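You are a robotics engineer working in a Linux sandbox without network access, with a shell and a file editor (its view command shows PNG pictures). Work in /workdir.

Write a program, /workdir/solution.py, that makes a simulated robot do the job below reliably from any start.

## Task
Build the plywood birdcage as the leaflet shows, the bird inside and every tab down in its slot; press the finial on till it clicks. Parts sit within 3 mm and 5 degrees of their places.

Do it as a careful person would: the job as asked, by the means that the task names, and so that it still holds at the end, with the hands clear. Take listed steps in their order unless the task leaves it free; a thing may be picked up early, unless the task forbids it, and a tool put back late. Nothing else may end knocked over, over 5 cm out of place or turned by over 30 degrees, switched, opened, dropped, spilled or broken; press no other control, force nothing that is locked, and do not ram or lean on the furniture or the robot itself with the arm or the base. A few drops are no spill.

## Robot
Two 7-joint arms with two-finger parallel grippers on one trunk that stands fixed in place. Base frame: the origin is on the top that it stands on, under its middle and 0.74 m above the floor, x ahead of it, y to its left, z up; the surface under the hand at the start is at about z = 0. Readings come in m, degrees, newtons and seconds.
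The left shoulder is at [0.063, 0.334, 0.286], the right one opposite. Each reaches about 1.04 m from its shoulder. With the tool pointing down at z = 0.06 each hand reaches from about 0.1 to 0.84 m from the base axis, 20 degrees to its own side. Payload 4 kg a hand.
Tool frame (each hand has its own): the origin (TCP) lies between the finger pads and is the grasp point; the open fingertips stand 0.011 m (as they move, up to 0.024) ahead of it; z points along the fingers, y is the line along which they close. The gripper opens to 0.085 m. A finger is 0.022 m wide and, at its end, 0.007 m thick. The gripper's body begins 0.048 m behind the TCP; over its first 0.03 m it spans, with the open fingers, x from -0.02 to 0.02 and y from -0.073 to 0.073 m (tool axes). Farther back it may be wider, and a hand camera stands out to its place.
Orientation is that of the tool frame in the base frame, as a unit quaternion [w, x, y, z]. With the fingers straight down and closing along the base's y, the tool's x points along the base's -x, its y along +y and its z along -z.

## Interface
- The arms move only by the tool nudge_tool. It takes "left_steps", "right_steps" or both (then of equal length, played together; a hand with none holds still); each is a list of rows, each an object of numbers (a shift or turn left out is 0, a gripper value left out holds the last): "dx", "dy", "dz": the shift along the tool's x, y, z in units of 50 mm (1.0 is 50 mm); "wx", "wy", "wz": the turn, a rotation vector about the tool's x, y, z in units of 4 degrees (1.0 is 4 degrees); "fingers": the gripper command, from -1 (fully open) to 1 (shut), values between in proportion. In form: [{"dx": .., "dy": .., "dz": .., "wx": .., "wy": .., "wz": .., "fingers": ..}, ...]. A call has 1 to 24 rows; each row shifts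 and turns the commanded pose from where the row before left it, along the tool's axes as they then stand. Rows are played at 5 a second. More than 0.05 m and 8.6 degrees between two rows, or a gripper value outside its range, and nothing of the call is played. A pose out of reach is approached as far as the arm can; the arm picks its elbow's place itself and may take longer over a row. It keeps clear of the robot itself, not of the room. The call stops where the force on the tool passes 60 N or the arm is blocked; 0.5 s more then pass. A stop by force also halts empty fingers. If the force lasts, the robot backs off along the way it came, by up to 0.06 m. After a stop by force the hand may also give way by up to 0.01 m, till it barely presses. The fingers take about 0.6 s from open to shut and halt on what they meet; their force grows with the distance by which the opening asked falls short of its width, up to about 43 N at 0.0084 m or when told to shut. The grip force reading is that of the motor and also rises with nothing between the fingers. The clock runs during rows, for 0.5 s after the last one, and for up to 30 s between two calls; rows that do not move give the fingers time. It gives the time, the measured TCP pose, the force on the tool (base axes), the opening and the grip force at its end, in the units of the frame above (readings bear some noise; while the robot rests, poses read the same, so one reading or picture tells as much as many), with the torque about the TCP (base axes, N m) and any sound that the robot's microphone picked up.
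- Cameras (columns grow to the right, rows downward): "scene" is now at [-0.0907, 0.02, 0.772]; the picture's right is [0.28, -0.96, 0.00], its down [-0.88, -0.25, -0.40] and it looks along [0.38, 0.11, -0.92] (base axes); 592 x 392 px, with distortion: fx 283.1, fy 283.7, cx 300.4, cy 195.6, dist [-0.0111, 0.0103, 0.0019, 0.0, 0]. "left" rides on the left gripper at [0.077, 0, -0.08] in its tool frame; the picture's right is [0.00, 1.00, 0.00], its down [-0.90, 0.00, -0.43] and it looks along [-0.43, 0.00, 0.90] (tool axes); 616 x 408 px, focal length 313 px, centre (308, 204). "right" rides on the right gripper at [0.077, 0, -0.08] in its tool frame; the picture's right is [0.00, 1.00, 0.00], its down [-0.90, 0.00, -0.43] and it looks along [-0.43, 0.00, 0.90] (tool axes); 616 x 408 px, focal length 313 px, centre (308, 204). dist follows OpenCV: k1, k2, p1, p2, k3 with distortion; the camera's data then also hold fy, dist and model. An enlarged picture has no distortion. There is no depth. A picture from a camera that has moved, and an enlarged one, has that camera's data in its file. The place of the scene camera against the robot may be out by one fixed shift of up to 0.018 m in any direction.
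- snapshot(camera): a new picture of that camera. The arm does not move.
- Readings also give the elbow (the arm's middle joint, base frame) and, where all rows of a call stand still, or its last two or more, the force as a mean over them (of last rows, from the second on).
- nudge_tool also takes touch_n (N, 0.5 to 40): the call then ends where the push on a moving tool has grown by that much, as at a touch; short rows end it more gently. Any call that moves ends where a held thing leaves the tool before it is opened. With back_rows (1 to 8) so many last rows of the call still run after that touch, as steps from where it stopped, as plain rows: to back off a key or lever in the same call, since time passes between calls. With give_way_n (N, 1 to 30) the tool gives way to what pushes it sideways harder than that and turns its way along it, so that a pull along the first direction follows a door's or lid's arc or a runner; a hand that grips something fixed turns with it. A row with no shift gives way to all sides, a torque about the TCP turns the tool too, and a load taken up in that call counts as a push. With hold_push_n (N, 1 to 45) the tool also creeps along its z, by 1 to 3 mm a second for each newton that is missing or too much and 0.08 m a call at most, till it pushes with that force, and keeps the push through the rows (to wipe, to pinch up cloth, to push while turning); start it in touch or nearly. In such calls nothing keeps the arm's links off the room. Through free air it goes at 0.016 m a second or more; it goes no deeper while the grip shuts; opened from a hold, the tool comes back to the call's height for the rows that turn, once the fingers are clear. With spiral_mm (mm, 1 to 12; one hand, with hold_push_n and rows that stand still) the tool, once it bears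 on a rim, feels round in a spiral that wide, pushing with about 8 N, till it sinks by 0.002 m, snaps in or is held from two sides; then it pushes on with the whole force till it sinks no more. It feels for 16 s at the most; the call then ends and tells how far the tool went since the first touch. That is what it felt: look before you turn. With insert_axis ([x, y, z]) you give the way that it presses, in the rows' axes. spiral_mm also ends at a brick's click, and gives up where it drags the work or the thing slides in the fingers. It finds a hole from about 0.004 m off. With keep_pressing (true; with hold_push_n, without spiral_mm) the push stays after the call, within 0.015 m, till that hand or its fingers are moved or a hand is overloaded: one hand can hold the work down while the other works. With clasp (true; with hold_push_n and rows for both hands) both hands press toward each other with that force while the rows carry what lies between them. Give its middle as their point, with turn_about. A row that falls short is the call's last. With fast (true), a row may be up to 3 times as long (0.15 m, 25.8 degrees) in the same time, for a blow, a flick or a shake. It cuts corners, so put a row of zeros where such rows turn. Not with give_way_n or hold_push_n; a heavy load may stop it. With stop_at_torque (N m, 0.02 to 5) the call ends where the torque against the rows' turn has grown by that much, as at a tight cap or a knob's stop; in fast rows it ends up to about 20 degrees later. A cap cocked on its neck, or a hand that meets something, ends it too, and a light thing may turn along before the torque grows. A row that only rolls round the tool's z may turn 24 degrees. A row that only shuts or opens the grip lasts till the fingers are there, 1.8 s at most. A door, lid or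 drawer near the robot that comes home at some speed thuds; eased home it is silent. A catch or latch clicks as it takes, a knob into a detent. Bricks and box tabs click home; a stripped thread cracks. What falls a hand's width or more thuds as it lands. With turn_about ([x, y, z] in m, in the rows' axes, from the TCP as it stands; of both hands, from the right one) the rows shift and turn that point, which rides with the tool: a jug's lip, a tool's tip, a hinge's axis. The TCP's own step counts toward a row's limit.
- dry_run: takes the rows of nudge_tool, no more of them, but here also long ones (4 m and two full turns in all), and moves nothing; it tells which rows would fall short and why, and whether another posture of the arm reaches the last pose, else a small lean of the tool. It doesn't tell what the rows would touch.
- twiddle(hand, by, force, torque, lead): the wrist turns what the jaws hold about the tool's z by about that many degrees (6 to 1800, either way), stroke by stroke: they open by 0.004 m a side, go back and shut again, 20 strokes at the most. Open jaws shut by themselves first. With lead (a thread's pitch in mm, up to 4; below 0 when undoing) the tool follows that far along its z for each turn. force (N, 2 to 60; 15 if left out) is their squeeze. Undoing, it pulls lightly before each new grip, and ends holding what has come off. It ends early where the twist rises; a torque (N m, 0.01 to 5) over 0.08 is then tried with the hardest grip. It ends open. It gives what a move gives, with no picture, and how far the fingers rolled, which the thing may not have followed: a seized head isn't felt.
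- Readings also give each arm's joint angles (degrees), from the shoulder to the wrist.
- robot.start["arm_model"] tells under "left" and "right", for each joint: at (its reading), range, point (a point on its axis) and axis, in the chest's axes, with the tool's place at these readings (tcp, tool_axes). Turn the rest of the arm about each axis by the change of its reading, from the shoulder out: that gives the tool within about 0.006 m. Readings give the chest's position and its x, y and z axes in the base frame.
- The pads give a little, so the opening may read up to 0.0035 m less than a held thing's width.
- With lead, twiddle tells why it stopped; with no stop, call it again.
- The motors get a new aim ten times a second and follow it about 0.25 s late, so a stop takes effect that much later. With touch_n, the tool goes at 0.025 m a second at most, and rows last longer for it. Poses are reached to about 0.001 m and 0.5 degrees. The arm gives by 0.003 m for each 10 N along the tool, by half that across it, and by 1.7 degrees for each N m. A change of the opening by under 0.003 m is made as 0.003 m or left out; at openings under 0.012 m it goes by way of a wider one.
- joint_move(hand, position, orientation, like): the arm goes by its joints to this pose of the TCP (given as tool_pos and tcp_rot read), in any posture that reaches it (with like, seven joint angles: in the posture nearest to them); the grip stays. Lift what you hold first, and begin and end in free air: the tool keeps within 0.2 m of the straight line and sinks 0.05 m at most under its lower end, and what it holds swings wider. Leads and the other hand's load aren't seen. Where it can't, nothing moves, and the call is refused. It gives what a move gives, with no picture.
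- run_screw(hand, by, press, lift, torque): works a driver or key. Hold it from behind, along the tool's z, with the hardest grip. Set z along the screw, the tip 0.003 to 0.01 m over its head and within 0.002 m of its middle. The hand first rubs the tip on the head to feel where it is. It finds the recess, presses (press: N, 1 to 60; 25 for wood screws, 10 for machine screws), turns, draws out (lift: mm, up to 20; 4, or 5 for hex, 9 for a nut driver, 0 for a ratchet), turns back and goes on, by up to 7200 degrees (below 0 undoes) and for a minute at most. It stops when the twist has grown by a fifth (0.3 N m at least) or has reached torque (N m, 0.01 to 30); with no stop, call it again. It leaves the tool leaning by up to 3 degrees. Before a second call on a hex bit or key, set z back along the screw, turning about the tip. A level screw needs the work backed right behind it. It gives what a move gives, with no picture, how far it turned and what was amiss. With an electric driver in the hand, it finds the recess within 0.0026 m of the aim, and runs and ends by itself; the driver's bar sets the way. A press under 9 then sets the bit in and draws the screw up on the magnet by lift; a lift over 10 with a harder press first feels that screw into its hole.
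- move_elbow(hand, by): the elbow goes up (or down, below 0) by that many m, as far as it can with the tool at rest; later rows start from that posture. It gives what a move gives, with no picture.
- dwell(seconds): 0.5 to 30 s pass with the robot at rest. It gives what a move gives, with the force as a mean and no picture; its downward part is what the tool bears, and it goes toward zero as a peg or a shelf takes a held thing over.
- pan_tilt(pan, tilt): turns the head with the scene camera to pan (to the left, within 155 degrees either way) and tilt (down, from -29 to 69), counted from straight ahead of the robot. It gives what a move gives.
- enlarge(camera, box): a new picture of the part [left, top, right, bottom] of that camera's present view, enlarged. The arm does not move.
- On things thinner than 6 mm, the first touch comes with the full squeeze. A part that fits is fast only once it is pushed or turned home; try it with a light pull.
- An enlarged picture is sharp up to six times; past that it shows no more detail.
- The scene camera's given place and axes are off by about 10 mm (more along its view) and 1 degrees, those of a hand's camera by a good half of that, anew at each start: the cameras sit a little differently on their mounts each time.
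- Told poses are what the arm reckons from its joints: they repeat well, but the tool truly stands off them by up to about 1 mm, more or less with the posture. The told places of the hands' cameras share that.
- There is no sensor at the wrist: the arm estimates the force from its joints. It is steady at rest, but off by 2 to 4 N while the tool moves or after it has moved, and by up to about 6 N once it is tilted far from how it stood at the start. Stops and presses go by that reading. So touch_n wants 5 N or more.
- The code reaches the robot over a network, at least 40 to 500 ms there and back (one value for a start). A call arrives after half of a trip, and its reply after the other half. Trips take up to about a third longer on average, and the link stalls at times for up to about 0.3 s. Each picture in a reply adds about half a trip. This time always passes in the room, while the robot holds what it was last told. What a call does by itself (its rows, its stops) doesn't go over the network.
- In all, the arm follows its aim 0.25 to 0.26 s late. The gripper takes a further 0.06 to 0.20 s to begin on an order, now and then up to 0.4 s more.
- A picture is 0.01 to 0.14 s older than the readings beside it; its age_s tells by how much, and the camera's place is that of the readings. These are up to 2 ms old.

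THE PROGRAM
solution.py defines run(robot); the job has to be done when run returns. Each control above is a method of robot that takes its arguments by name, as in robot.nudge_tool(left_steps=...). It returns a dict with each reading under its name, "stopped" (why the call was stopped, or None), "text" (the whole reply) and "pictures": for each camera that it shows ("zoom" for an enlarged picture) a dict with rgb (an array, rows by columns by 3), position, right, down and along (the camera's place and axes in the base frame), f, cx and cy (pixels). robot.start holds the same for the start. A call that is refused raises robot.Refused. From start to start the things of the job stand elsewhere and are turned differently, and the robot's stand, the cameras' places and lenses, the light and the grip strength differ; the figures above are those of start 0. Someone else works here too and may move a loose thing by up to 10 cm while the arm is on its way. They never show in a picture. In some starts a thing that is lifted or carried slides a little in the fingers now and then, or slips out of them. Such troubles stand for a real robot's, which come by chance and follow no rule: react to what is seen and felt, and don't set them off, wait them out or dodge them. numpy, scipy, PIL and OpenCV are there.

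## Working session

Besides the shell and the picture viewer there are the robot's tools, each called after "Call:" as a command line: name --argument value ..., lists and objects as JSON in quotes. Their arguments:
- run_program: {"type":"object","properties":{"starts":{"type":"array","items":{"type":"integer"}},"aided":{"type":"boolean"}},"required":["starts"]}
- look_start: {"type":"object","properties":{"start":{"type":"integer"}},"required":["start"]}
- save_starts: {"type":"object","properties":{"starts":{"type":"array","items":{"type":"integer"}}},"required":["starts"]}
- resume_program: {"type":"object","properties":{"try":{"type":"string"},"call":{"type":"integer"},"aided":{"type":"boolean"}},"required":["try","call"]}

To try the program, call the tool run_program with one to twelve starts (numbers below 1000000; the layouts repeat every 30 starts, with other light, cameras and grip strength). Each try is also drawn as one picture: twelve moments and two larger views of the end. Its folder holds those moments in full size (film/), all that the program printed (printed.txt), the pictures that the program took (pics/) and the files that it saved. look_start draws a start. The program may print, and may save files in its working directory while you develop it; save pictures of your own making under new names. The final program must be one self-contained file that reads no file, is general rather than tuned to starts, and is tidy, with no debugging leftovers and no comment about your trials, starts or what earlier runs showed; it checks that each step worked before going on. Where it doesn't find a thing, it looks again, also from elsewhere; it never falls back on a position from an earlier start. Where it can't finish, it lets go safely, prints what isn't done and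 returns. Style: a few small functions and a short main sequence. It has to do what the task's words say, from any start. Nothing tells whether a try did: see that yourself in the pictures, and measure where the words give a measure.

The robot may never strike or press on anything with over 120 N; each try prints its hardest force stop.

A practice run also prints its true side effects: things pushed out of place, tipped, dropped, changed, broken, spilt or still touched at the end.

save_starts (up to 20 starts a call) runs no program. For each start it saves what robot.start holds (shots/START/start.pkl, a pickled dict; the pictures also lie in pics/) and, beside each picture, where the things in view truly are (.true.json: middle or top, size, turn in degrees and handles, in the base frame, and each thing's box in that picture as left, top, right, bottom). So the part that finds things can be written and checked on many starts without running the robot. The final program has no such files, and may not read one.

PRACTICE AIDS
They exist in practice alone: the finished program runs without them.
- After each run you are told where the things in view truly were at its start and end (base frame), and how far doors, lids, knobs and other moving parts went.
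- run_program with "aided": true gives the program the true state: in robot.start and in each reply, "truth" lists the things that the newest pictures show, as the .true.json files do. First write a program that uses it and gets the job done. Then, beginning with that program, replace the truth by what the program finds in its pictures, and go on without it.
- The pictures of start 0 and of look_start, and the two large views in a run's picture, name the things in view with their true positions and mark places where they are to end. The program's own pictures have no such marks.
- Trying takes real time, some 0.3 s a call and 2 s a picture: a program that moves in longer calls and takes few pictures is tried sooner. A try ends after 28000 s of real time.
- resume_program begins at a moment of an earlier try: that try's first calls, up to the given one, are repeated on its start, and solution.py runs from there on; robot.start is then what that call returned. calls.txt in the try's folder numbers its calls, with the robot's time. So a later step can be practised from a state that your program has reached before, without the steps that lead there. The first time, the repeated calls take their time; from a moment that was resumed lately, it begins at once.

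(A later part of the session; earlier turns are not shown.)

```bash
cd /workdir && sed -n 1,420p dev/s3.py
```

```text
# ---------------------------------------------------------------- finding things

REGION = np.array([(x, y, 0) for x in (0.08, 0.66) for y in (-0.42, 0.48)])     # where the hands can work
BASES = ("board", "stand", "plinth")


def patches(pic, mask, z):
    """The patches of a mask as rectangles at the level z: pose (long side along y) and area."""
    for contour in cv2.findContours(mask.astype(np.uint8), cv2.RETR_EXTERNAL, cv2.CHAIN_APPROX_NONE)[0]:
        middle, (w, h), angle = cv2.minAreaRect(pic.on_plane(contour[:, 0], z)[:, :2].astype(np.float32))
        yield shift(*middle) @ turn(z=angle + 90 * (w > h)), w * h


def likeness(pic, things, thing):
    """How well the picture shows wood and teal where the thing, with its load, has them: -1 to 1."""
    colour, _, number, firsts = render(pic, things)
    own = np.array([False] + [t.rides_on(thing) for t in things])[np.searchsorted(firsts, number, "right")]
    agreement = np.clip(pic.tint(0, 2) / 0.1, -1, 1) * np.sign(colour[..., 0] - colour[..., 2])
    return agreement[own].sum() / max(1, own.sum())


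def best_of(thing, guesses, judge, least=0.0):
    """Puts the thing at each guess, lets `judge` improve and rate it, and keeps the best. Returns its
    rating; if none reaches `least`, the thing stays where it was and the rating is 0."""
    best = 0.0, thing.pose
    for guess in guesses:
        thing.pose = guess
        rating = judge()
        if rating > max(best[0], least):
            best = rating, thing.pose
    rating, thing.pose = best
    return rating


def lookouts(cell):
    """Ways to take a picture of the table: the scene camera, then the hands' cameras from above."""
    yield cell.overview
    for x, y, yaw in ((0.42, 0.12, 180), (0.42, -0.14, 180), (0.28, 0.12, 0), (0.28, -0.14, 0)):
        hand = cell.hands[y < 0]
        cell.use(hand)
        hand.travel(shift(x, y, 0.32) @ turn(z=yaw) @ DOWN)
        yield hand.look


def find(cell, thing, spot):
    if not any(spot(cell, look, thing) for look in lookouts(cell)):
        raise Trouble(f"the {thing.name} was not found")


def spot_base(cell, look, base):
    """Whether the plinth, the stand or the board shows anywhere in a view of the table."""
    def judge():
        scan(pic, cell.things, base, spread(35, 35, rz=45 if base.name == "plinth" else 12), 5 * MM)
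        return scan(pic, cell.things, base, spread(5, 5, rz=4), 2 * MM) * likeness(pic, cell.things, base)
    pic = look(REGION)
    wood = cv2.morphologyEx((np.abs(pic.tint(0, 2)) > 0.14).astype(np.uint8), cv2.MORPH_OPEN, np.ones((5, 5)))
    area, before = np.prod((base.shape.high - base.shape.low)[:2]), level(base.pose)
    places = [T for T, size in patches(pic, wood, 0.015) if 0.7 * area < size]
    if base.name == "plinth":
        guesses = [T @ turn(z=90 * round(heading((inv(T) @ before)[:, 0]) / 90)) for T in places]
    else:
        guesses = [T @ turn(z=a) for T in places for a in (0, 180)]
    return best_of(base, [before] + guesses, judge, 0.3) > 0


def locate(cell, pic, base, span, wanted=None):
    """Finds a base that stands within `span` of where it was believed. Returns the share of its edges found."""
    def judge():
        scan(pic, cell.things, base, spread(6, 6, rz=3), 1.2 * MM, wanted=wanted)
        return fit(pic, cell.things, base, spread(3, 3, 0.3, 0.03, 0.03, 2), 2.5 * MM, wanted=wanted)
    guesses = [level(base.pose)]
    if span > 10 * MM:
        base.pose = guesses[0]
        scan(pic, cell.things, base, spread(span / MM, span / MM, rz=20), 5 * MM, wanted=wanted)
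        guesses, base.pose = guesses + [base.pose], guesses[0]
    return best_of(base, guesses, judge, 0.45)


def calibrate(cell, hand, plinth):
    """Works out where the hand's camera really sits, from views of the plinth from all round."""
    def misfit(x):
        true = shift(*x[6:8]) @ level(plinth.pose) @ turn(z=x[8] / DEG)
        errors = [amount(inv(true @ shift(z=0.018)) @ told @ motion(x[:6]) @ seen @ shift(z=0.018)) for told, seen in views]
        return np.r_[(errors / spread(1, 1, 1, 0.4, 0.4, 0.4)).ravel(), x[:6] / spread(40, 40, 40, 8, 8, 8)]

    def viewpoint(wrist, aside=0.0):
        poses = [shift(*plinth.pose[:2, 3], 0.17) @ turn(z=yaw) @ DOWN @ shift(0.025, aside) for yaw in range(0, 360, 10)]
        angles, margin = hand.arm.solve(poses)
        return poses[(np.abs(angles[:, 6] - wrist * DEG) + 10 * (margin < 3 * DEG)).argmin()]
    views = []
    cell.use(hand)
    hand.travel(raised(viewpoint(-135)))
    locate(cell, hand.look(), plinth, 0.11)
    for wrist, aside in product((-135, -45, 45, 135), (-0.06, 0.06)):
        hand.travel(viewpoint(wrist, aside), lift=False)
        pic = hand.look(plinth.extent(20 * MM))
        scan(pic, cell.things, plinth, spread(25, 25, 15, rz=3), 3 * MM)
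        if min(fit(pic, cell.things, plinth, spread(20, 20, 20, 2, 2, 2), reach) for reach in (5 * MM, 2 * MM)) > 0.5:
            views.append((pic.pose, inv(pic.pose) @ plinth.pose))
        plinth.pose = level(plinth.pose)
    if len(views) < 6:
        raise Trouble(f"the {hand.side} camera lost sight of the plinth")
    result = least_squares(misfit, np.zeros(9), x_scale=MM)
    if np.abs(result.fun).max() > 2:
        raise Trouble(f"the {hand.side} camera's views of the plinth disagree")
    hand.mount = hand.mount @ motion(result.x[:6])
    plinth.pose = shift(*result.x[6:8]) @ plinth.pose @ turn(z=result.x[8] / DEG)


def align_overview(cell, plinth):
    """Shifts the scene camera so that it shows the plinth where the hands found it."""
    true = plinth.pose
    if not spot_base(cell, cell.overview, plinth) or norm((true - plinth.pose)[:3, 3]) > 0.05:
        raise Trouble("the scene camera and the hands disagree about the plinth")
    change = shift(*(true - plinth.pose)[:3, 3])
    for name in BASES:
        cell.named(name).pose = change @ cell.named(name).pose
    cell.correction, plinth.pose = change @ cell.correction, true


def map_clutter(cell, pic):
    """Maps whatever else stands on the table: for each place, how far it lies inside such a thing (below 0: outside)."""
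    def largest(mask):
        labels = cv2.connectedComponents(mask.astype(np.uint8), connectivity=4)[1]
        return labels == np.bincount(labels[mask > 0]).argmax()
    shade = np.log(cv2.GaussianBlur(pic.rgb.mean(2), (0, 0), 1) + 10)
    table = largest(cv2.erode((np.hypot(*np.gradient(shade)) < 0.018).astype(np.uint8), np.ones((3, 3))))
    known = cv2.dilate(((render(pic, cell.things)[1] > 0) | (pic.yellow > 0.5)).astype(np.uint8), np.ones((9, 9)))
    free = largest(cv2.dilate(table | known, np.ones((7, 7)))).astype(np.uint8)
    axes = np.arange(0, 0.75, 3 * MM), np.arange(-0.5, 0.55, 3 * MM)
    places = np.dstack(np.meshgrid(*axes, [0], indexing="ij"))
    free = sample(free, pic.pixels(apply(inv(pic.pose), places)), cv2.INTER_NEAREST)
    depth = (distance_transform_edt(1 - free) - distance_transform_edt(free)) * 3 * MM
    cell.clutter = RegularGridInterpolator(axes, depth, bounds_error=False, fill_value=-1)


def ground(cell, place):
    """The height of the table, or of the flat top that lies over it at this place."""
    tops = [thing for thing in map(cell.named, ("roof frame", *BASES)) if thing.base is not None or thing.name in BASES]
    return max([0.0] + [apply(top.pose, top.shape.high)[2] for top in tops
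                        if (np.abs(apply(inv(top.pose), place)[:2]) < top.shape.high[:2]).all()])


def resting(tilt, height):
    """The finial over the origin, with its axis tilted and the middle of its weight that many millimetres up."""
    return shift(z=height * MM) @ turn(y=tilt) @ shift(z=-0.011)


LYING = resting(102, 8.8)
ON_SIDE, ON_END = [LYING, resting(90, 9)], [resting(0, 11), resting(180, 17)]


def under(cell, finial):
    """The frame on the ground in which the finial rests."""
    place = apply(finial.pose, np.array([0, 0, 0.011]))
    return shift(*place[:2], ground(cell, place)) @ turn(z=heading(finial.pose[:, 1]) - 90)


def yellow_places(cell, pic):
    """Where something small and yellow rests. The leaflet's drawings of the finial count as clutter."""
    found = [np.r_[T[:2, 3], z] for z in (0, 0.016, 0.114) for T, size in patches(pic, pic.yellow > 0.5, z + 0.01)
             if 120e-6 < size < 1200e-6]
    return [place for place in found if abs(ground(cell, place) - place[2]) < 4 * MM and cell.clutter(place[:2]) < 0.011
            and (place.clip(REGION[0], REGION[-1]) == place)[:2].all()]


def locate_finial(cell, pic, finial, span):
    """Finds the loose finial within `span` of where it was believed. Returns the share of its edges found."""
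    def roughly():
        return scan(pic, [finial], finial, spread(5, 5, rz=25), 1 * MM, under(cell, finial))

    def closely():
        scan(pic, [finial], finial, spread(4, 4, rz=8), 0.7 * MM, under(cell, finial))
        return fit(pic, [finial], finial, spread(3, 3, 0.1, 0, 0.3, 10), 1.5 * MM, under(cell, finial))
    here = under(cell, finial)
    if span > 10 * MM:
        places = [shift(*(np.r_[place[:2], ground(cell, place)] - here[:3, 3])) @ here
                  for place in yellow_places(cell, pic) if norm(place[:2] - here[:2, 3]) < span]
        rests = [turn(z=yaw) @ LYING for yaw in range(0, 360, 45)] + ON_END
        if not best_of(finial, [place @ rest for place in places for rest in rests], roughly, 0.7):
            return 0.0
    rests = [rest for rest in ON_SIDE + ON_END if abs(rest[2, 2] - finial.pose[2, 2]) < 0.5]
    return best_of(finial, [under(cell, finial) @ rest for rest in rests], closely, 0.5)


def spot_finial(cell, look, finial):
    """Whether the finial rests anywhere in a view of the table."""
    before = finial.pose
    for place in yellow_places(cell, look(REGION)):
        finial.pose = shift(*place) @ LYING
        if locate_finial(cell, look(finial.extent(0.03)), finial, 0.025):
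            return True
    finial.pose = before
    return False


def sight(cell, hand, thing, span):
    """Looks for a thing that is not held, with whatever it stands on. Returns the picture."""
    pic, root = hand.look(None if span > 10 * MM else thing.extent(30 * MM)), thing.root
    if not (locate_finial if root.name == "finial" else locate)(cell, pic, root, span):
        raise Trouble(f"the {root.name} is not where it was")
    return pic


# ---------------------------------------------------------------- choosing a grip

@dataclass
class Handling:
    """How a kind of part is held and put in. Lengths are in millimetres, in the part's frame."""
    grips: list                 # tool poses, the best first
    width: float                # between the fingers
    turns: tuple                # degrees about the upright by which the seated part may be turned
    pegs: list                  # the points that enter the seat first
    play: tuple                 # how far they may be off, along x and y
    depth: float                # how far the part then sinks
    clear: float                # the height at which it is clear of its seat
    beside: tuple               # a place beside the seat where it comes to rest
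    aside: tuple = (0, 0, 0)    # where the tool goes, in its own frame, to see the seat past the part
    proud: float = 2.2          # how far it may stand proud of its seat when it is let go
    stands: bool = False        # whether it stands on a flat top between open fingers


def pinches(places, leans):
    return [shift(x * MM, 0, z * MM) @ turn(y=lean) @ turn(z=flip) @ DOWN
            for lean in leans for x, z in places for flip in (0, 180)]


TIP = fingertip(0.018)
WALL = Handling(pinches([(0, 87)], (0, 12, -12)) + pinches([(0, 87), (20, 87), (-20, 87)], (24, -24, 36, -36)),
                4, (0, 180), [(-21, 0, -13), (21, 0, -13)], (0.6, 0.45), 13, 13, (6, 6, 13), stands=True)
ARCH = Handling(pinches([(0, 52)], (0, 12, -12)),
                4, (0, 180), [(-41.5, 0, -5), (41.5, 0, -5)], (0.6, 0.35), 5, 5, (0, 8, 5), stands=True)
HANDLING = {
    "bird": Handling(pinches([(0, 58)], (0, 12, -12)), 6, (0,), [(0, 0, -9)], (0.4, 0.4), 9, 9, (6, 6, 9)),
    "door": WALL,
    "side": WALL,
    "roof frame": Handling([turn(z=a) @ shift(0, 0.04, 0.0185) @ turn(z=flip) @ DOWN
                            for a in (0, 90, 180, 270) for flip in (0, 180)], 28, (0, 180),
                           np.c_[np.vstack(fourfold(np.array([(20, 42)]))), np.zeros(4)], (0.4, 0.4), 7, 7, (6, 6, 7), (0, 110, 0)),
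    "slotted arch": ARCH,
    "spiked arch": replace(ARCH, grips=pinches([(18, 46), (-18, 46)], (0,)), clear=20, beside=(0, 42, 5)),
    "finial": Handling([shift(z=0.013) @ turn(y=90 + pitch) @ turn(z=180) @ shift(z=deep * MM - TIP)
                        for pitch, deep in ((-8, 7), (0, 5.6), (8, 4))]
                       + [shift(z=TIP + 0.001) @ turn(z=a) @ DOWN for a in range(0, 360, 45)], 18, range(0, 360, 10),
                       [(0, 0, 0)], (0.4, 0.4), 9, 9, (41, 41, -48), (0, 0, -110), proud=5),
}
LOW_PINCHES = [inv(LYING) @ shift(-0.0045, 0, height * MM) @ turn(x=roll, y=lean) @ shift(-0.011 * lean / 40)
               @ turn(z=flip) @ DOWN @ shift(z=-TIP)
               for lean, roll, height in ((0, 0, 1), (-12, 0, 2.7), (20, 0, 3), (-20, 0, 3), (0, 10, 5), (0, -10, 5),
                                          (40, 0, 1), (-40, 0, 1)) for flip in (0, 180)]
LAYING = replace(HANDLING["finial"], turns=(0, 90, 180, 270), aside=(0, 0, 0),     # the finial, only to lay it elsewhere
                 grips=LOW_PINCHES + [turn(z=a) @ grip for a in (90, 180, 270) for grip in LOW_PINCHES[-2:]])


@dataclass
class Job:
    """A part, its seat on another, and the way chosen to put it there."""
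    part: Thing
    base: Thing
    seat: np.ndarray
    guide: list                 # the things by which the seat is sighted
    how: Handling = None
    hand: Hand = None
    grip: np.ndarray = None
    tried: list = field(default_factory=list)

    def __post_init__(self):
        self.how = self.how or HANDLING[self.part.name]
        self.opening = (self.how.width + 14) * MM
        self.home = Thing(self.part.name, self.part.base, self.part.local)

    @property
    def held(self):
        return self.hand is not None and self.part.base is self.hand.tool

    @property
    def slid(self):
        """How far the held part has slid in the fingers."""
        return norm((self.part.local @ self.grip)[:3, 3])

    def goal(self, height=0.0):
        """The part's pose so many millimetres over its seat."""
        return shift(z=height * MM) @ self.base.pose @ self.seat

    def over(self, height):
        """The tool's pose that holds the part there."""
        return self.goal(height) @ inv(self.part.local)

    def beside(self, height):
        """The part's pose at that height, a little outside its seat."""
        x, y, _ = np.array(self.how.beside) * MM
        return self.goal(height) @ shift(x, -y if inv(self.seat)[1, 3] > 0 else y)

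    def aside(self, grip):
        """The tool's way aside; across the fingers it leads to the side where the part sticks out."""
        x, y, z = np.array(self.how.aside) * MM
        return shift(x, y * np.sign(inv(grip)[1, 3]), z)


def hand_balls(gap):
    """Balls (x, y, z, radius) in the tool's frame that fill the fingers, the body, the camera and the wrist."""
    g, tip = gap / 2 / MM, fingertip(gap) / MM
    finger = [(x, g + 3.5, tip - z, 3.5) for x in (-7.5, 0, 7.5) for z in (3.5, 10)]
    finger += [(0, g + 7, tip - 18, 10), (0, g + 11, tip - 34, 13), (0, g + 20, tip - 55, 17), (0, 50, -63, 22)]
    half = finger + [(0, 20, -63, 22), (77, 28, -88, 23)]
    wrist = [(77, 0, -88, 23)] + [(0, 0, z, 48) for z in range(-115, -330, -40)]
    return np.array(half + [(x, -y, z, r) for x, y, z, r in half] + wrist) * MM


def room(cell, job, poses):
    """For each tool pose, the least distance of the hand's balls from other things, in radii."""
    balls = hand_balls(job.opening)
    centres = np.array([apply(T, balls[:, :3]) for T in poses])
    columns = [np.zeros(2)] + [hand.arm.point[1, :2] for hand in cell.hands]
    distance = np.min([centres[..., 2]] + [norm(centres[..., :2] - column, axis=2) - 0.075 for column in columns], 0)
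    for thing in cell.things[len(cell.hands):]:
        local, shape = apply(inv(thing.pose), centres), thing.shape
        if thing.name in BASES:
            distance = np.minimum(distance, norm(local - local.clip(shape.low, shape.high), axis=2))
        elif thing is not job.part:
            distance = np.minimum(distance, shape.tree.query(local, distance_upper_bound=0.08)[0])
    if job.part.name == "finial":      # the clutter is taken to be no steeper than a leaning leaflet
        depth = cell.clutter(centres[..., :2])
        above = np.maximum(-depth, (centres[..., 2] - 0.016 - 1.3 * depth) / np.hypot(1, 1.3))
        distance = np.minimum(distance, np.maximum(above, (0.9 if job.how is LAYING else 0) * balls[:, 3]))
    return (distance / balls[:, 3]).min(1)


def merit(cell, job, hand, poses, aside=np.eye(4)):
    """How well a hand reaches each tool pose and the way there: 1 at best, below 0 where it can't."""
    way = [change(T) for T in (*poses, *np.array(poses) @ aside) for change in (np.copy, raised)]
    reach = hand.arm.solve(way)[1].reshape(2, -1, 2).min((0, 2))
    return np.minimum(np.minimum((reach - 3 * DEG) / (15 * DEG), (room(cell, job, poses) - 0.85) / 0.3), 1)


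def options(cell, job, pose):
    """Ways to take the part from this pose to its seat, as (rating, hand, number of the grip, turn of the seat)."""
    grips, found = job.how.grips, []
    for hand in cell.hands:
        for k, taking in enumerate(merit(cell, job, hand, [pose @ grip for grip in grips])):
            if taking > 0:
                placing = merit(cell, job, hand, [job.goal() @ turn(z=a) @ grips[k] for a in job.how.turns], job.aside(grips[k]))
                bonus = 0.1 * (hand is cell.working) - 0.1 * np.sqrt(k) - 0.15 * job.tried.count((hand, k))
                found += [(min(taking, m) + 0.1 * m + bonus, hand, k, a) for a, m in zip(job.how.turns, placing) if m > 0]
    return found


def plan(cell, job):
    """Chooses the hand, the grip and the turn of the seat. Returns whether there is any that will do."""
    found = options(cell, job, job.part.pose)
    if found:
        _, job.hand, k, a = max(found, key=lambda option: option[0])
        job.grip, job.seat = job.how.grips[k], job.seat @ turn(z=a)
        job.tried.append((job.hand, k))
    return bool(found)


# ---------------------------------------------------------------- handling the parts

def grasp(job):
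    """Goes the last way down to the part, grips it and lifts it a little."""
    hand, part, grip = job.hand, job.part, job.grip
    hand.move(part.pose @ grip, step=8 * MM, touch_n=8)
    if hand.off(part.pose @ grip) > 3.5 * MM:
        raise Trouble(f"the fingers did not get down to the {part.name}")
    hand.fingers(0)
    if not -3.5 < hand.gap / MM - job.how.width < 1.5:
        raise Trouble(f"the {part.name} was missed")
    part.put(hand.tool, hand.pose @ motion(amount(inv(hand.pose) @ part.pose @ grip) * [1, 0, 1, 0, 1, 0]) @ inv(grip))
    hand.go(shift(z=0.04) @ hand.pose, step=8 * MM)


def see_slide(cell, job):
    """Looks how far the held finial has slid down in the fingers. Returns whether it has stayed nearly as it was taken."""
    pic = job.hand.look(job.part.extent(12 * MM))
    return scan(pic, cell.things, job.part, spread(z=10), 0.5 * MM, shift(*job.part.pose[:3, 3])) > 0.6 and job.slid < 3 * MM


def pick(cell, job):
    """Looks at the part from high up and from close by, and takes it."""
    hand, part, grip = job.hand, job.part, job.grip
    cell.use(hand)
    hand.fingers(job.opening)
    hand.travel(raised(part.pose @ grip))
    sight(cell, hand, part, 0.12)
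    if merit(cell, job, hand, [part.pose @ grip])[0] < -0.25:
        raise Trouble(f"the {part.name} has been moved")
    hand.travel(raised(part.pose @ grip))
    hand.go(shift(z=0.045) @ part.pose @ grip)
    pic = sight(cell, hand, part, 6 * MM)
    if part.base:
        scan(pic, cell.things, part, spread(5, 5, rz=5) if part.name == "roof frame" else spread(rx=3, ry=2), 0.8 * MM)
        if fit(pic, cell.things, part, spread(0.5, 0.5, 0.3, 0.5, 0.5, 0.5), 1.5 * MM) < 0.4:
            part.put(job.home.base, job.home.pose)
            raise Trouble(f"the {part.name} is not in its place")
    else:
        job.home.pose = part.pose
    hand.go(shift(z=0.04) @ part.pose @ grip, within=1.2 * MM)
    grasp(job)
    if part.name == "finial" and not see_slide(cell, job):
        set_down(job, None, job.home.pose, 0.025)
        job.tried.pop()
        raise Trouble("the finial has slid in the fingers")


def set_down(job, base, pose, above=0.065):
    """Lowers the held part till it rests on a flat top, at about this pose, and opens the fingers."""
    hand, goal = job.hand, pose @ job.grip
    hand.go(shift(z=above) @ goal, step=0.02, touch_n=10)
    hand.move(shift(z=-0.003) @ goal, step=2.5 * MM, touch_n=8)
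    hand.fingers(job.opening)
    job.part.put(base, pose)


def lay_elsewhere(cell, job):
    """Lays the finial on the board in such a way that a hand can take it as it has to be held."""
    board, finial = cell.named("board"), job.part
    for y, yaw in product((0.092, 0.035), range(0, 360, 30)):
```

```bash
cd /workdir && sed -n 421,1000p dev/s3.py
```

```text
        move = Job(finial, board, shift(0, y, board.shape.high[2]) @ turn(z=yaw) @ LYING, [], LAYING)
        if max([option[0] for option in options(cell, job, move.goal())], default=0) > 0.6 and plan(cell, move):
            job.hand = move.hand
            pick(cell, move)
            move.hand.travel(raised(move.goal() @ move.grip))
            set_down(move, None, move.goal(), 0.03)
            move.hand.go(raised(move.hand.pose), step=0.02)
            return find(cell, finial, spot_finial)


def lower(job, height, force):
    """Lets the held part straight down till it touches, at most to 6 mm under `height`. Returns
    its height over its seat, in millimetres."""
    def now():
        return (job.part.pose - job.goal())[2, 3] / MM
    job.hand.move(shift(z=(height - 6 - now()) * MM) @ job.hand.pose, step=2.5 * MM, touch_n=force)
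    return now()


def feel_slide(job):
    """Sets the held part down beside its seat, to feel how far it has slid in the fingers."""
    part, height = job.part, job.how.beside[2]
    job.hand.go(job.beside(job.how.clear + 28) @ inv(part.local), step=0.02, touch_n=10)
    slide = lower(job, height, 7) - height - 0.5
    if slide < -5:
        raise Trouble(f"the {part.name} met nothing beside its seat")
    part.pose = shift(z=-slide * MM) @ part.pose


def regrip(cell, job):
    """Lets the part that rests beside its seat right itself between the open fingers, and takes it afresh."""
    job.hand.fingers(0.012)
    job.part.put(job.base, job.beside(job.how.beside[2]))
    scan(job.hand.look(job.part.extent(15 * MM)), cell.things, job.part, spread(x=4), 0.4 * MM)
    grasp(job)


def sight_seat(cell, job):
    """Measures the seat in a picture that shows the part as well. Returns the picture."""
    pic = job.hand.look(np.vstack([thing.extent(10 * MM) for thing in (job.part, *job.guide)]))
    if not locate(cell, pic, job.base.root, 5 * MM, job.guide):
        raise Trouble(f"the {job.base.root.name} is not where it was")
    return pic


def measure_plate(cell, job, afresh):
    """Measures the seat, and how the part hangs in the fingers. One that is held off its middle turns as it slides."""
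    hand, part = job.hand, job.part
    feel_slide(job)
    lopsided = abs(apply(job.grip, np.array([0, 0, 0.012]))[0]) > 3 * MM
    if job.how.stands and (afresh or lopsided and job.slid > 2.2 * MM):
        regrip(cell, job)
        feel_slide(job)
    hand.go(shift(z=0.012) @ hand.pose, job.over(job.how.clear + 12) @ job.aside(job.grip), step=0.02)
    pic, frame = sight_seat(cell, job), shift(*(hand.pose - part.pose)[:3, 3]) @ part.pose
    if job.how.stands:      # seen on edge, it shows only how it sits across the fingers
        fit(pic, cell.things, part, spread(y=0.2, rx=0.2, rz=0.2), 0.8 * MM, frame)
    else:
        scan(pic, cell.things, part, spread(3, ry=3), 0.4 * MM, frame)
        fit(pic, cell.things, part, spread(0.5, 0.2, 0.05, 0.2, 0.5, 0.2), 0.8 * MM, frame)


def measure_finial(cell, job, afresh):
    """Measures the spike and the finial. A level hand first stands the finial on a corner of the
    roof, where it rights itself, and takes it again from there."""
    hand, part, roof = job.hand, job.part, cell.named("roof frame")
    if is_level(hand.pose):
        ways = [roof.pose[:3, :3] @ apply(turn(z=a), np.array(job.how.beside) * MM) for a in (0, 90, 180, 270)]
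        set_down(job, roof, shift(*min(ways, key=lambda way: way @ hand.pose[:3, 2])) @ job.goal())
    else:
        hand.go(job.over(30), step=0.02)
    pic = sight_seat(cell, job)
    fit(pic, cell.things, roof.root, spread(3, 3, 3, 0.5, 0.5, 1), 1.5 * MM, job.base.pose, job.guide)
    fit(pic, cell.things, job.base, spread(0.2, 0.1), 1 * MM)
    if not job.held:
        if scan(pic, cell.things, part, spread(10, 4), 0.5 * MM) < 0.5:
            part.put(None, part.pose)
            raise Trouble("the finial does not stand on the roof")
        fit(pic, cell.things, part, spread(1, 1), 0.8 * MM)
        grasp(job)
        hand.go(shift(z=0.04) @ hand.pose, step=0.02)
    see_slide(cell, job)


def settle(job, height, offset):
    """Brings the held part's pegs over their seat. The arm moves in steps of about a millimetre, so
    this tries neighbouring steps till one is near enough."""
    hand, pegs, play = job.hand, np.array(job.how.pegs) * MM, np.array(job.how.play) * MM
    goal = job.goal(height) @ shift(*np.array(offset) * MM)
    for k in range(14):
        error = inv(goal) @ job.part.pose
        miss, twist = apply(error, pegs) - pegs, amount(error)[3:]
        if (np.abs(miss[:, :2]) < play * (1 + 0.12 * k)).all() and abs(miss[:, 2].mean()) < 1.2 * MM and norm(twist) < 0.8 * DEG:
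            return
        back = np.r_[-miss.mean(0), -twist * (np.abs(twist) > 0.3 * DEG)]
        if norm(back[:3]) < 1.2 * MM:
            back[:3] = 0.7 * back[:3] + np.r_[0.6 * play * (np.cos(2.4 * k), np.sin(2.4 * k)), 0]
        about = goal @ shift(*pegs.mean(0) + miss.mean(0))
        if hand.move(about @ motion(back) @ inv(about) @ hand.pose, step=5 * MM, touch_n=6):
            return


def insert(cell, job):
    """Carries the held part to its seat, lines it up and lets it down; where it misses, it tries close by."""
    hand, how, aside = job.hand, job.how, job.aside(job.grip)
    cell.use(hand)
    hand.travel(raised(job.over(0) @ aside))
    if is_level(hand.pose):
        hand.go(job.over(how.clear + 25) @ aside, step=0.02)
    before = job.goal()
    sight(cell, hand, job.base, 0.12)
    if norm((job.goal() - before)[:3, 3]) > 0.01:
        hand.travel(raised(job.over(0) @ aside))
    for k, offset in enumerate([(0, 0), (0, 0), (0, 0), (0, 1), (0, -1), (1.2, 0), (-1.2, 0), (2.2, 0), (-2.2, 0)]):
        (measure_finial if job.part.name == "finial" else measure_plate)(cell, job, afresh=k in (2, 5))
        hand.go(job.over(how.clear + 8), step=0.02)
        for height in sorted({how.clear, how.depth}, reverse=True):
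            settle(job, height + 4, offset)
        if any(lower(job, 0, force) < how.proud for force in (7, 12)):
            hand.fingers(job.opening)
            job.part.put(job.base, job.goal())
            return hand.go(shift(z=0.05) @ hand.pose, step=0.02)
        hand.go(shift(z=(how.clear + 5) * MM) @ hand.pose, step=5 * MM)
    raise Trouble(f"the {job.part.name} does not go in")


def press(cell, job):
    """Presses the finial down with the side of the shut fingers till it clicks."""
    hand, above = job.hand, job.goal(38) @ job.grip @ shift(z=0.006)
    for force in (15, 22, 30):
        if not cell.clicked:
            hand.fingers(0)
            hand.go(above, step=0.02, touch_n=10)
            hand.move(shift(z=-0.02) @ above, step=2.5 * MM, touch_n=force)
            hand.go(above, step=0.02)
    hand.fingers(job.opening)


def sits_right(cell, job):
    """Looks from aside whether the part sits in its seat as it should."""
    hand, part, start = job.hand, job.part, job.goal(70) @ job.grip
    views = [start @ shift(0, 0, -0.1)] if is_level(start) else [start @ shift(y=y) for y in (-0.07, 0.07)]
    hand.go(start, views[hand.arm.solve(views)[1].argmax()])
    pic, part.pose = hand.look(np.vstack([job.base.extent(8 * MM), part.extent(12 * MM)])), job.goal()
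    locate(cell, pic, part.root, 4 * MM, [t for t in cell.things if t.rides_on(job.base) and t is not part])
    scan(pic, cell.things, part, spread(z=job.how.depth), 0.5 * MM)
    share = fit(pic, cell.things, part, spread(0.3, 0.2, 1, 0.7, 0.7, 3 if part.name == "bird" else 0.3), 1.5 * MM)
    error = amount(inv(job.goal()) @ part.pose)
    seated = share > 0.35 and abs(error[2]) < 2 * MM and norm(error[3:]) < 3.5 * DEG
    if seated:
        part.pose = job.goal()
    return seated


def finish(cell, job):
    """Presses the part home if it is the finial. Returns whether the job is done."""
    if job.part.name == "finial":
        press(cell, job)
    return sits_right(cell, job) and (cell.clicked or job.part.name != "finial")


def put_in(cell, job):
    """Takes a job on from wherever it stands."""
    part = job.part
    if part.base is job.base:
        cell.use(job.hand)
        job.hand.travel(raised(job.goal() @ job.grip @ job.aside(job.grip)))
        sight(cell, job.hand, job.base, 0.12)
        if finish(cell, job):
            return
    if not job.held:
        if part.base is None:
            find(cell, part, spot_finial)
            if not options(cell, job, part.pose):
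                lay_elsewhere(cell, job)
        if not plan(cell, job):
            raise Trouble(f"no hand can take the {part.name} and put it in")
        pick(cell, job)
    cell.clicked = False
    insert(cell, job)
    if not finish(cell, job):
        raise Trouble(f"the {part.name} does not sit right")


def regroup(cell, job):
    """After a step has failed: sees to the grip, gets the hands out of the way and finds the bases afresh."""
    hand = cell.working
    if job and job.held:
        hand.fingers(0)
        if hand.gap / MM < job.how.width - 3.2:
            at_seat = job.part.name != "finial" and hand.off(job.goal() @ job.grip) < 0.025
            job.part.put(*((job.base, job.goal()) if at_seat else (job.home.base, job.home.pose)))
    if job and not job.held:
        hand.fingers(max(hand.gap, job.opening))
    hand.go(raised(hand.pose), step=0.02)
    pic = cell.overview(REGION)
    for name in BASES:
        locate(cell, pic, cell.named(name), 0.12)


def persist(cell, step, *arguments, job=None):
    """Does a step, in several attempts if need be."""
    for attempt in range(12):
        try:
            if attempt:
                regroup(cell, job)
            return step(cell, *arguments)
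        except Trouble as trouble:
            print(f"Setback: {trouble}.")
    raise Trouble("too many setbacks")


def withdraw(cell, jobs):
    """Sets down whatever is held, and parks the hands."""
    for job in jobs:
        if job.held:
            job.hand.travel(raised(job.home.pose @ job.grip))
            set_down(job, job.home.base, job.home.pose)
    for hand in cell.hands:
        hand.park()


# ---------------------------------------------------------------- the job

def unpack(cell):
    """Sets up the models of the kit as it comes. Returns the leaflet's steps."""
    board, stand, plinth = (cell.add(name, None, shift(x=-1) @ turn(z=-90)) for name in BASES)
    walls = [cell.add("side" if k else "door", stand, shift(0, -0.09 + 0.06 * k, 0.018)) for k in range(4)]
    bird, roof, slotted, spiked = (cell.add(name, board, shift(*np.array(place) * MM)) for name, place in (
        ("bird", (-25, 7.5, 14)), ("roof frame", (0, -82.5, 22)),
        ("slotted arch", (0, 62.5, 14)), ("spiked arch", (0, 122.5, 14))))
    return [Job(bird, plinth, shift(z=0.018), [plinth]),
            *(Job(wall, plinth, turn(z=a) @ shift(0, -0.042, 0.018), [plinth]) for wall, a in zip(walls, (0, 90, 270, 180))),
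            Job(roof, plinth, shift(z=0.108), walls),
            Job(slotted, roof, shift(z=0.006), [roof]),
            Job(spiked, roof, shift(z=0.006) @ turn(z=90), [roof]),
            Job(cell.add("finial", None, shift(x=-1)), spiked, shift(z=0.048), [roof, slotted, spiked])]


def survey(cell):
    """Finds the kit, and gets the three cameras to agree with the arms."""
    plinth = cell.named("plinth")
    for hand in cell.hands:
        persist(cell, lambda _: hand.swing(PARKED))
    for name in BASES:
        persist(cell, find, cell.named(name), spot_base)
    for hand in cell.hands:
        persist(cell, calibrate, hand, plinth)
    persist(cell, align_overview, plinth)
    map_clutter(cell, cell.overview(REGION))


def run(robot):
    cell = Cell(robot)
    jobs = unpack(cell)
    try:
        survey(cell)
        while jobs:
            persist(cell, put_in, jobs[0], job=jobs[0])
            print(f"The {jobs.pop(0).part.name} is in.")
    except Trouble as trouble:
        print(f"Stopped: {trouble}. Not done: {', '.join(job.part.name for job in jobs)}.")
    try:
        withdraw(cell, jobs)
    except Trouble as trouble:
        print(f"The hands could not be withdrawn: {trouble}.")
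```

```bash
cd /workdir && cat dev/hook.py dev/main.py dev/mk.sh dev/mkx.sh dev/ed.py dev/lg.sh dev/off.py dev/t5.py
```

```text
# ================================================================ development hooks (not in the final program)
import sys as _sys, pickle as _pickle, time as _time, os as _os, copyreg as _copyreg
_LOG = open('log.txt', 'w', buffering=1) if 'OFFLINE' not in globals() else _sys.stdout
_S = dict(calls=0, pic=0, cell=None, clock=0, truth=None, depth=0, ov={})
def _log(*a): print('%3d %5.0f' % (_S['calls'], _S['clock']), '  ' * _S['depth'], *a, file=_LOG)
def _v(v): return '[' + ' '.join('%.2f' % x for x in v) + ']'
def _a(T): return _v(amount(T) / spread(1, 1, 1, 1, 1, 1))
def _p(T): return _v(np.r_[T[:3, 3] * 1000, Rotation.from_matrix(T[:3, :3]).as_euler('xyz', degrees=True)])
def _overlay(pic, things, wanted):
    im = np.clip(pic.rgb[..., ::-1], 0, 255).astype(np.uint8).copy() if pic.n not in _S['ov'] else _S['ov'][pic.n]
    pts, along, step = visible_edges(pic, things, wanted)
    if len(pts):
        at, across = edge_pixels(pic, apply(inv(pic.pose), pts), along @ pic.pose[:3, :3])
        for u, o in zip(at, find_edges(pic.showing(wanted[0]), at, across, step, 2.5)):
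            cv2.circle(im, (int(u[0]*16), int(u[1]*16)), 10, (0,255,0) if abs(o) < 1.2 else (0,0,255), -1, cv2.LINE_AA, 4)
    _S['ov'] = {pic.n: im}
    cv2.imwrite('ov%03d.jpg' % pic.n, im)
_call = Cell.call
def _call2(self, control, **kw):
    _S['calls'] += 1; _S['cell'] = self
    r = _call(self, control, **kw)
    _S['clock'] = r.get('clock', _S['clock']); _S['truth'] = r.get('truth', _S['truth'])
    extra = [l for l in r['text'].split('\n') if not l.startswith(('left', 'right', 'clock', 'chest', 'head pan'))] if control != 'enlarge' else []
    if [l for l in extra if 'changed by as much' not in l]: _log('!', control, ' | '.join(l[:130] for l in extra if 'changed by as much' not in l), [r.get(h + '_contact_force') for h in ('left', 'right') if h + '_steps' in kw], [k for k in r if k.startswith('sound')])
    return r
Cell.call = _call2
_picture = Cell.picture
def _picture2(self, *a):
    pic = _picture(self, *a); pic.n = _S['calls']; cv2.imwrite('ov%03d.jpg' % pic.n, pic.rgb[..., ::-1].astype(np.uint8)); return pic
Cell.picture = _picture2
def _dump(pic, things, thing, name):
    if getattr(pic, 'dumped', 0) < 4:
        pic.dumped = getattr(pic, 'dumped', 0) + 1; cv2.imwrite('raw%03d.png' % pic.n, pic.rgb[..., ::-1].astype(np.uint8)) if pic.dumped == 1 else 0
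        _pickle.dump(dict(pic={k: v for k, v in pic.__dict__.items() if k != 'rgb'}, thing=things.index(thing), gaps=[h.gap for h in _S['cell'].hands],
                          things=[(t.name, things.index(t.base) if t.base else None, t.local) for t in things]), open('st%03d_%d.pkl' % (pic.n, pic.dumped), 'wb'))
_scan, _fit = scan, fit
def scan(pic, things, thing, span, tolerance, frame=None, wanted=None):
    _dump(pic, things, thing, 'scan'); b = thing.pose; r = _scan(pic, things, thing, span, tolerance, frame, wanted)
    _S['last'] = pic, things, wanted or [t for t in things if t.rides_on(thing)]
    if not _S.get('quiet'): _log('scan', thing.name, '%.2f' % r, _a(inv(b) @ thing.pose))
    return r
def fit(pic, things, thing, slack, reach=2 * MM, frame=None, wanted=None):
    _dump(pic, things, thing, 'fit'); b = thing.pose; r = _fit(pic, things, thing, slack, reach, frame, wanted)
    if not _S.get('quiet'):
        _log('fit ', thing.name, '%.2f' % r, _a(inv(b) @ thing.pose), '->', _p(thing.pose)); _overlay(pic, things, wanted or [t for t in things if t.rides_on(thing)])
    return r
_best_of = best_of
def best_of(thing, guesses, judge, least=0.0):
    q = _S.get('quiet'); _S['quiet'] = 1; L = []; b = thing.pose; _S['last'] = None
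    r = _best_of(thing, guesses, lambda: (L.append(judge()), L[-1])[1], least); _S['quiet'] = q
    _log('best', thing.name, _v(sorted(L)[::-1][:4]), 'moved %.1f' % (1000 * norm((b - thing.pose)[:3, 3])), _p(thing.pose))
    if _S['last']: _overlay(*_S['last'])
    return r
_NAMES = {'door': 'cage door', 'side': 'cage side', 'bird': 'yellow bird', 'finial': 'yellow finial', 'plinth': 'cage plinth'}
def _truth(part):
    L = [t for t in _S['truth'] or [] if t['name'] == _NAMES.get(part.name, part.name)]
    if not L: return ''
    c = apply(part.pose, (part.shape.low + part.shape.high) / 2); t = min(L, key=lambda t: norm(t['centre'] - c))
    return 'TRUE %s-est %s yaw %s tilt %s' % (part.name, _v((t['centre'] - c) * 1000), t.get('yaw'), t.get('tilt'))
def _wrap(name, after=None):
    if name not in globals(): return
    f = globals()[name]
    def g(*a, **k):
        _log(name, *[x.name if isinstance(x, Thing) else x.part.name if isinstance(x, Job) else x.side if isinstance(x, Hand) else x for x in a if isinstance(x, (Thing, Job, Hand, int, float, tuple))])
        _S['depth'] += 1; c = _S['calls']
        try: r = f(*a, **k)
        except Trouble as e: _log('TROUBLE', e); raise
        finally: _S['depth'] -= 1
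        if after: _log('  =', after(r, *a), 'calls', _S['calls'] - c)
        return r
    globals()[name] = g
def _wrap1(name, after):
    f = globals()[name]
    def g(*a, **k):
        c = _S['calls']; r = f(*a, **k); _log(name, after(r, *a), 'calls', _S['calls'] - c); return r
    globals()[name] = g
_J = lambda h: np.degrees(h.angles).round().astype(int).tolist()
_wrap('calibrate', lambda r, cell, hand, pl: _a(hand.mount) + _p(pl.pose) + _truth(pl))
_wrap1('plan', lambda r, cell, job: '%s %s %s seat %s' % (job.part.name, job.hand.side, job.tried[-1][1], _p(job.seat)) if r else 'NONE')
_wrap('grasp', lambda r, job: 'gap %s inhand %s J %s %s' % (job.hand.gap, _a(job.part.local @ job.grip), _J(job.hand), _truth(job.part)))
_wrap1('settle', lambda r, job, height, off: str(off) + _a(inv(job.goal(height)) @ job.part.pose))
_wrap1('lower', lambda r, job, height, force: '%s %s %s %s' % (force, _a(inv(job.goal()) @ job.part.pose), job.hand.cell.reply[job.hand.side + '_contact_force'], _truth(job.part)))
for _n in ('measure_plate', 'measure_finial', 'see_slide'): _wrap1(_n, lambda r, cell, job: '%s inhand %s J %s %s' % (r, _a(job.part.local @ job.grip), _J(job.hand), _truth(job.part)))
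_wrap1('sits_right', lambda r, cell, job: str(r) + _truth(job.part))
for _n in ('pick', 'insert', 'spot_finial', 'regroup', 'regrip', 'set_down', 'lay_elsewhere', 'press', 'hand_over', 'find_fallen', 'withdraw'): _wrap(_n)

def _save(cell, jobs, k):
    T = cell.things; ix = lambda t: T.index(t) if t else None
    _pickle.dump(dict(calls=_S['calls'], k=k, things=[(t.name, ix(t.base), t.local) for t in T], seats=[j.seat for j in jobs],
                      start=_S['start'], corr=[h.mount for h in cell.hands], scene=cell.correction, clutter=cell.clutter,
                      working=cell.hands.index(cell.working)), open('job%d.pkl' % k, 'wb'))
    _log('SAVED job', k, 'at call', _S['calls'])
def _load(robot, path):
    d = _pickle.load(open(path, 'rb')); now = robot.start
    class R: start = d['start']
    cell = Cell(R); cell.robot = robot; _S.update(calls=d['calls'], start=d['start'], cell=cell)
    cell.reply = now if 'left_tool_pos' in now else robot.dwell(seconds=0.5)
    for h, c in zip(cell.hands, d['corr']): h.mount = c; h.update()
    jobs = unpack(cell)
    for t, (name, b, local) in list(zip(cell.things, d['things']))[2:]: t.base, t.local = None if b is None else cell.things[b], local
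    for j, s in zip(jobs, d['seats']): j.seat = s
    cell.correction, cell.clutter, cell.working = d['scene'], d['clutter'], cell.hands[d['working']]
    return cell, jobs, d['k']


def run(robot):
    if RESUME:
        cell, jobs, first = _load(robot, RESUME)
    else:
        _S['start'] = robot.start
        cell, first = Cell(robot), 0
        jobs = unpack(cell)
        survey(cell)
    try:
            if first <= k < LAST:
                _save(cell, jobs, k)
                persist(cell, put_in, job, job=job)
        print('ALL DONE', cell.clicked)
    except Trouble as e:
        print('FAILED', job.part.name, e)
    withdraw(cell, jobs)
#!/bin/bash
# usage: mk.sh [resume pickle] [last]
cd /workdir; cat dev/s1.py dev/s2.py dev/s3.py dev/hook.py dev/main.py > solution.py
if [ -n "$1" ] && [ "$1" != "-" ]; then echo "RESUME = '/workdir/$1'" >> solution.py; else echo "RESUME = None" >> solution.py; fi
echo "LAST = ${2:-9}" >> solution.py; python3 -m py_compile solution.py
#!/bin/bash
cd /workdir; cat dev/s1.py dev/s2.py dev/s3.py dev/hook.py dev/$1.py > solution.py; echo "RESUME = '/workdir/$2'" >> solution.py; python3 -m py_compile solution.py
def sub(f,a,b):
    f='/workdir/dev/'+f; s=open(f).read(); assert s.count(a)==1,(f,a,s.count(a)); open(f,'w').write(s.replace(a,b))
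def between(f,a,b,new):
    f='/workdir/dev/'+f; s=open(f).read(); i=s.index(a); j=s.index(b,i) if b else len(s); open(f,'w').write(s[:i]+new+s[j:])
#!/bin/bash
# lg.sh RUNDIR FROM TO [pattern to drop]
awk -v a=$2 -v b=$3 '$1>=a && $1<=b' $1/log.txt | grep -vE "${4:-scan (plinth|stand|board)|settle (left|right)|check_grip|SAVED|changed \[}" | sed -e 's/  */ /g; s/\([[ ]\)-\?0\.00\b/\10/g' | cut -c1-210
import sys,pickle,time,json,glob
for f in('s1','s2','s3','ov'): exec(open(f'/workdir/dev/{f}.py').read())
def A(T): return (amount(T)/spread(1,1,1,1,1,1)).round(2).tolist()
sys.path.insert(0,'/workdir/dev'); from mont import mont
def load(R,n,k=1):
    R=glob.glob(f'/workdir/runs/{R:03d}_*')[0] if isinstance(R,int) else f'/workdir/runs/{R}'
    d=pickle.load(open(f'{R}/st{n:03d}_{k}.pkl','rb'))
    pic=Picture.__new__(Picture); pic.__dict__.update({k:v for k,v in d['pic'].items() if k!='yellow'}); pic.rgb=cv2.imread(f'{R}/raw{n:03d}.png')[...,::-1].astype(np.float32).copy()
    T=[Thing(nm,None,l,gripper_shape(round(d['gaps'][i],3)) if i<2 else None) for i,(nm,b,l) in enumerate(d['things'])]
    for t,(nm,b,l) in zip(T,d['things']): t.base=None if b is None else T[b]
    return pic,T,T[d['thing']]
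# planner on the true layouts
import sys,pickle,time,json,glob; sys.path.insert(0,'dev')
for f in('s1','s2','s3','ov'): exec(open(f'dev/{f}.py').read())
class R: pass
for s in range(int(sys.argv[1]),int(sys.argv[2])):
    r=R(); r.start=pickle.load(open(f'shots/{s}/start.pkl','rb')); cell=Cell(r)
    T={t['name'].split()[-1]:t for t in json.load(open(f'shots/{s}/pics/000_scene.true.json'))['things']}
    T['leaflet']=[t for t in json.load(open(f'shots/{s}/pics/000_scene.true.json'))['things'] if t['name']=='birdcage leaflet'][0]
    jobs=unpack(cell); o=[]; t0=time.time()
    for n in BASES: t=T[n]; y=t['yaw']; cell.named(n).pose=shift(*t['centre'][:2])@turn(z=(y+45)%90-135 if n=='plinth' else y)
    ax=np.arange(0,.75,.003),np.arange(-.5,.55,.003); x,y=np.meshgrid(*ax,indexing='ij'); L=shift(*T['leaflet']['centre'][:2])@turn(z=T['leaflet']['yaw']+90)
    l=apply(inv(L),np.dstack([x,y,0*x])); d=np.minimum(l[...,0]+.096,.18-abs(l[...,1])); cell.clutter=RegularGridInterpolator(ax,d,bounds_error=False,fill_value=-1)
    for job in jobs[:8]:
        if plan(cell,job):
            h,g=job.hand,job.grip; cell.working=h
            o.append('%s%d(%.1f,%.1f)'%(h.side[0],job.tried[0][1],merit(cell,job,h,[job.part.pose@g])[0],merit(cell,job,h,[job.goal()@g],job.aside(g))[0]))
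        else: o.append('NONE')
        job.part.put(job.base,job.goal())
    job=jobs[8]; p=np.array(T['finial']['centre']); f=''; board=cell.named('board')
    moves=[Job(job.part,board,shift(0,y,.014)@turn(z=yaw)@LYING,[],LAYING) for y,yaw in product((.09,.03),range(0,360,30))]
    moves=[m for m in moves if max([q[0] for q in options(cell,job,m.goal())],default=0)>.6]
    for yaw in range(0,360,30):
        P=shift(*p[:2],ground(cell,p))@turn(z=yaw)@LYING; op=options(cell,job,P)
        f+=max(op,key=lambda q:q[0])[1].side[0] if op else '+' if any(options(cell,m,P) for m in moves) else 'X'
    print(s,*o,f,len(moves),round(time.time()-t0,1),flush=True)
```

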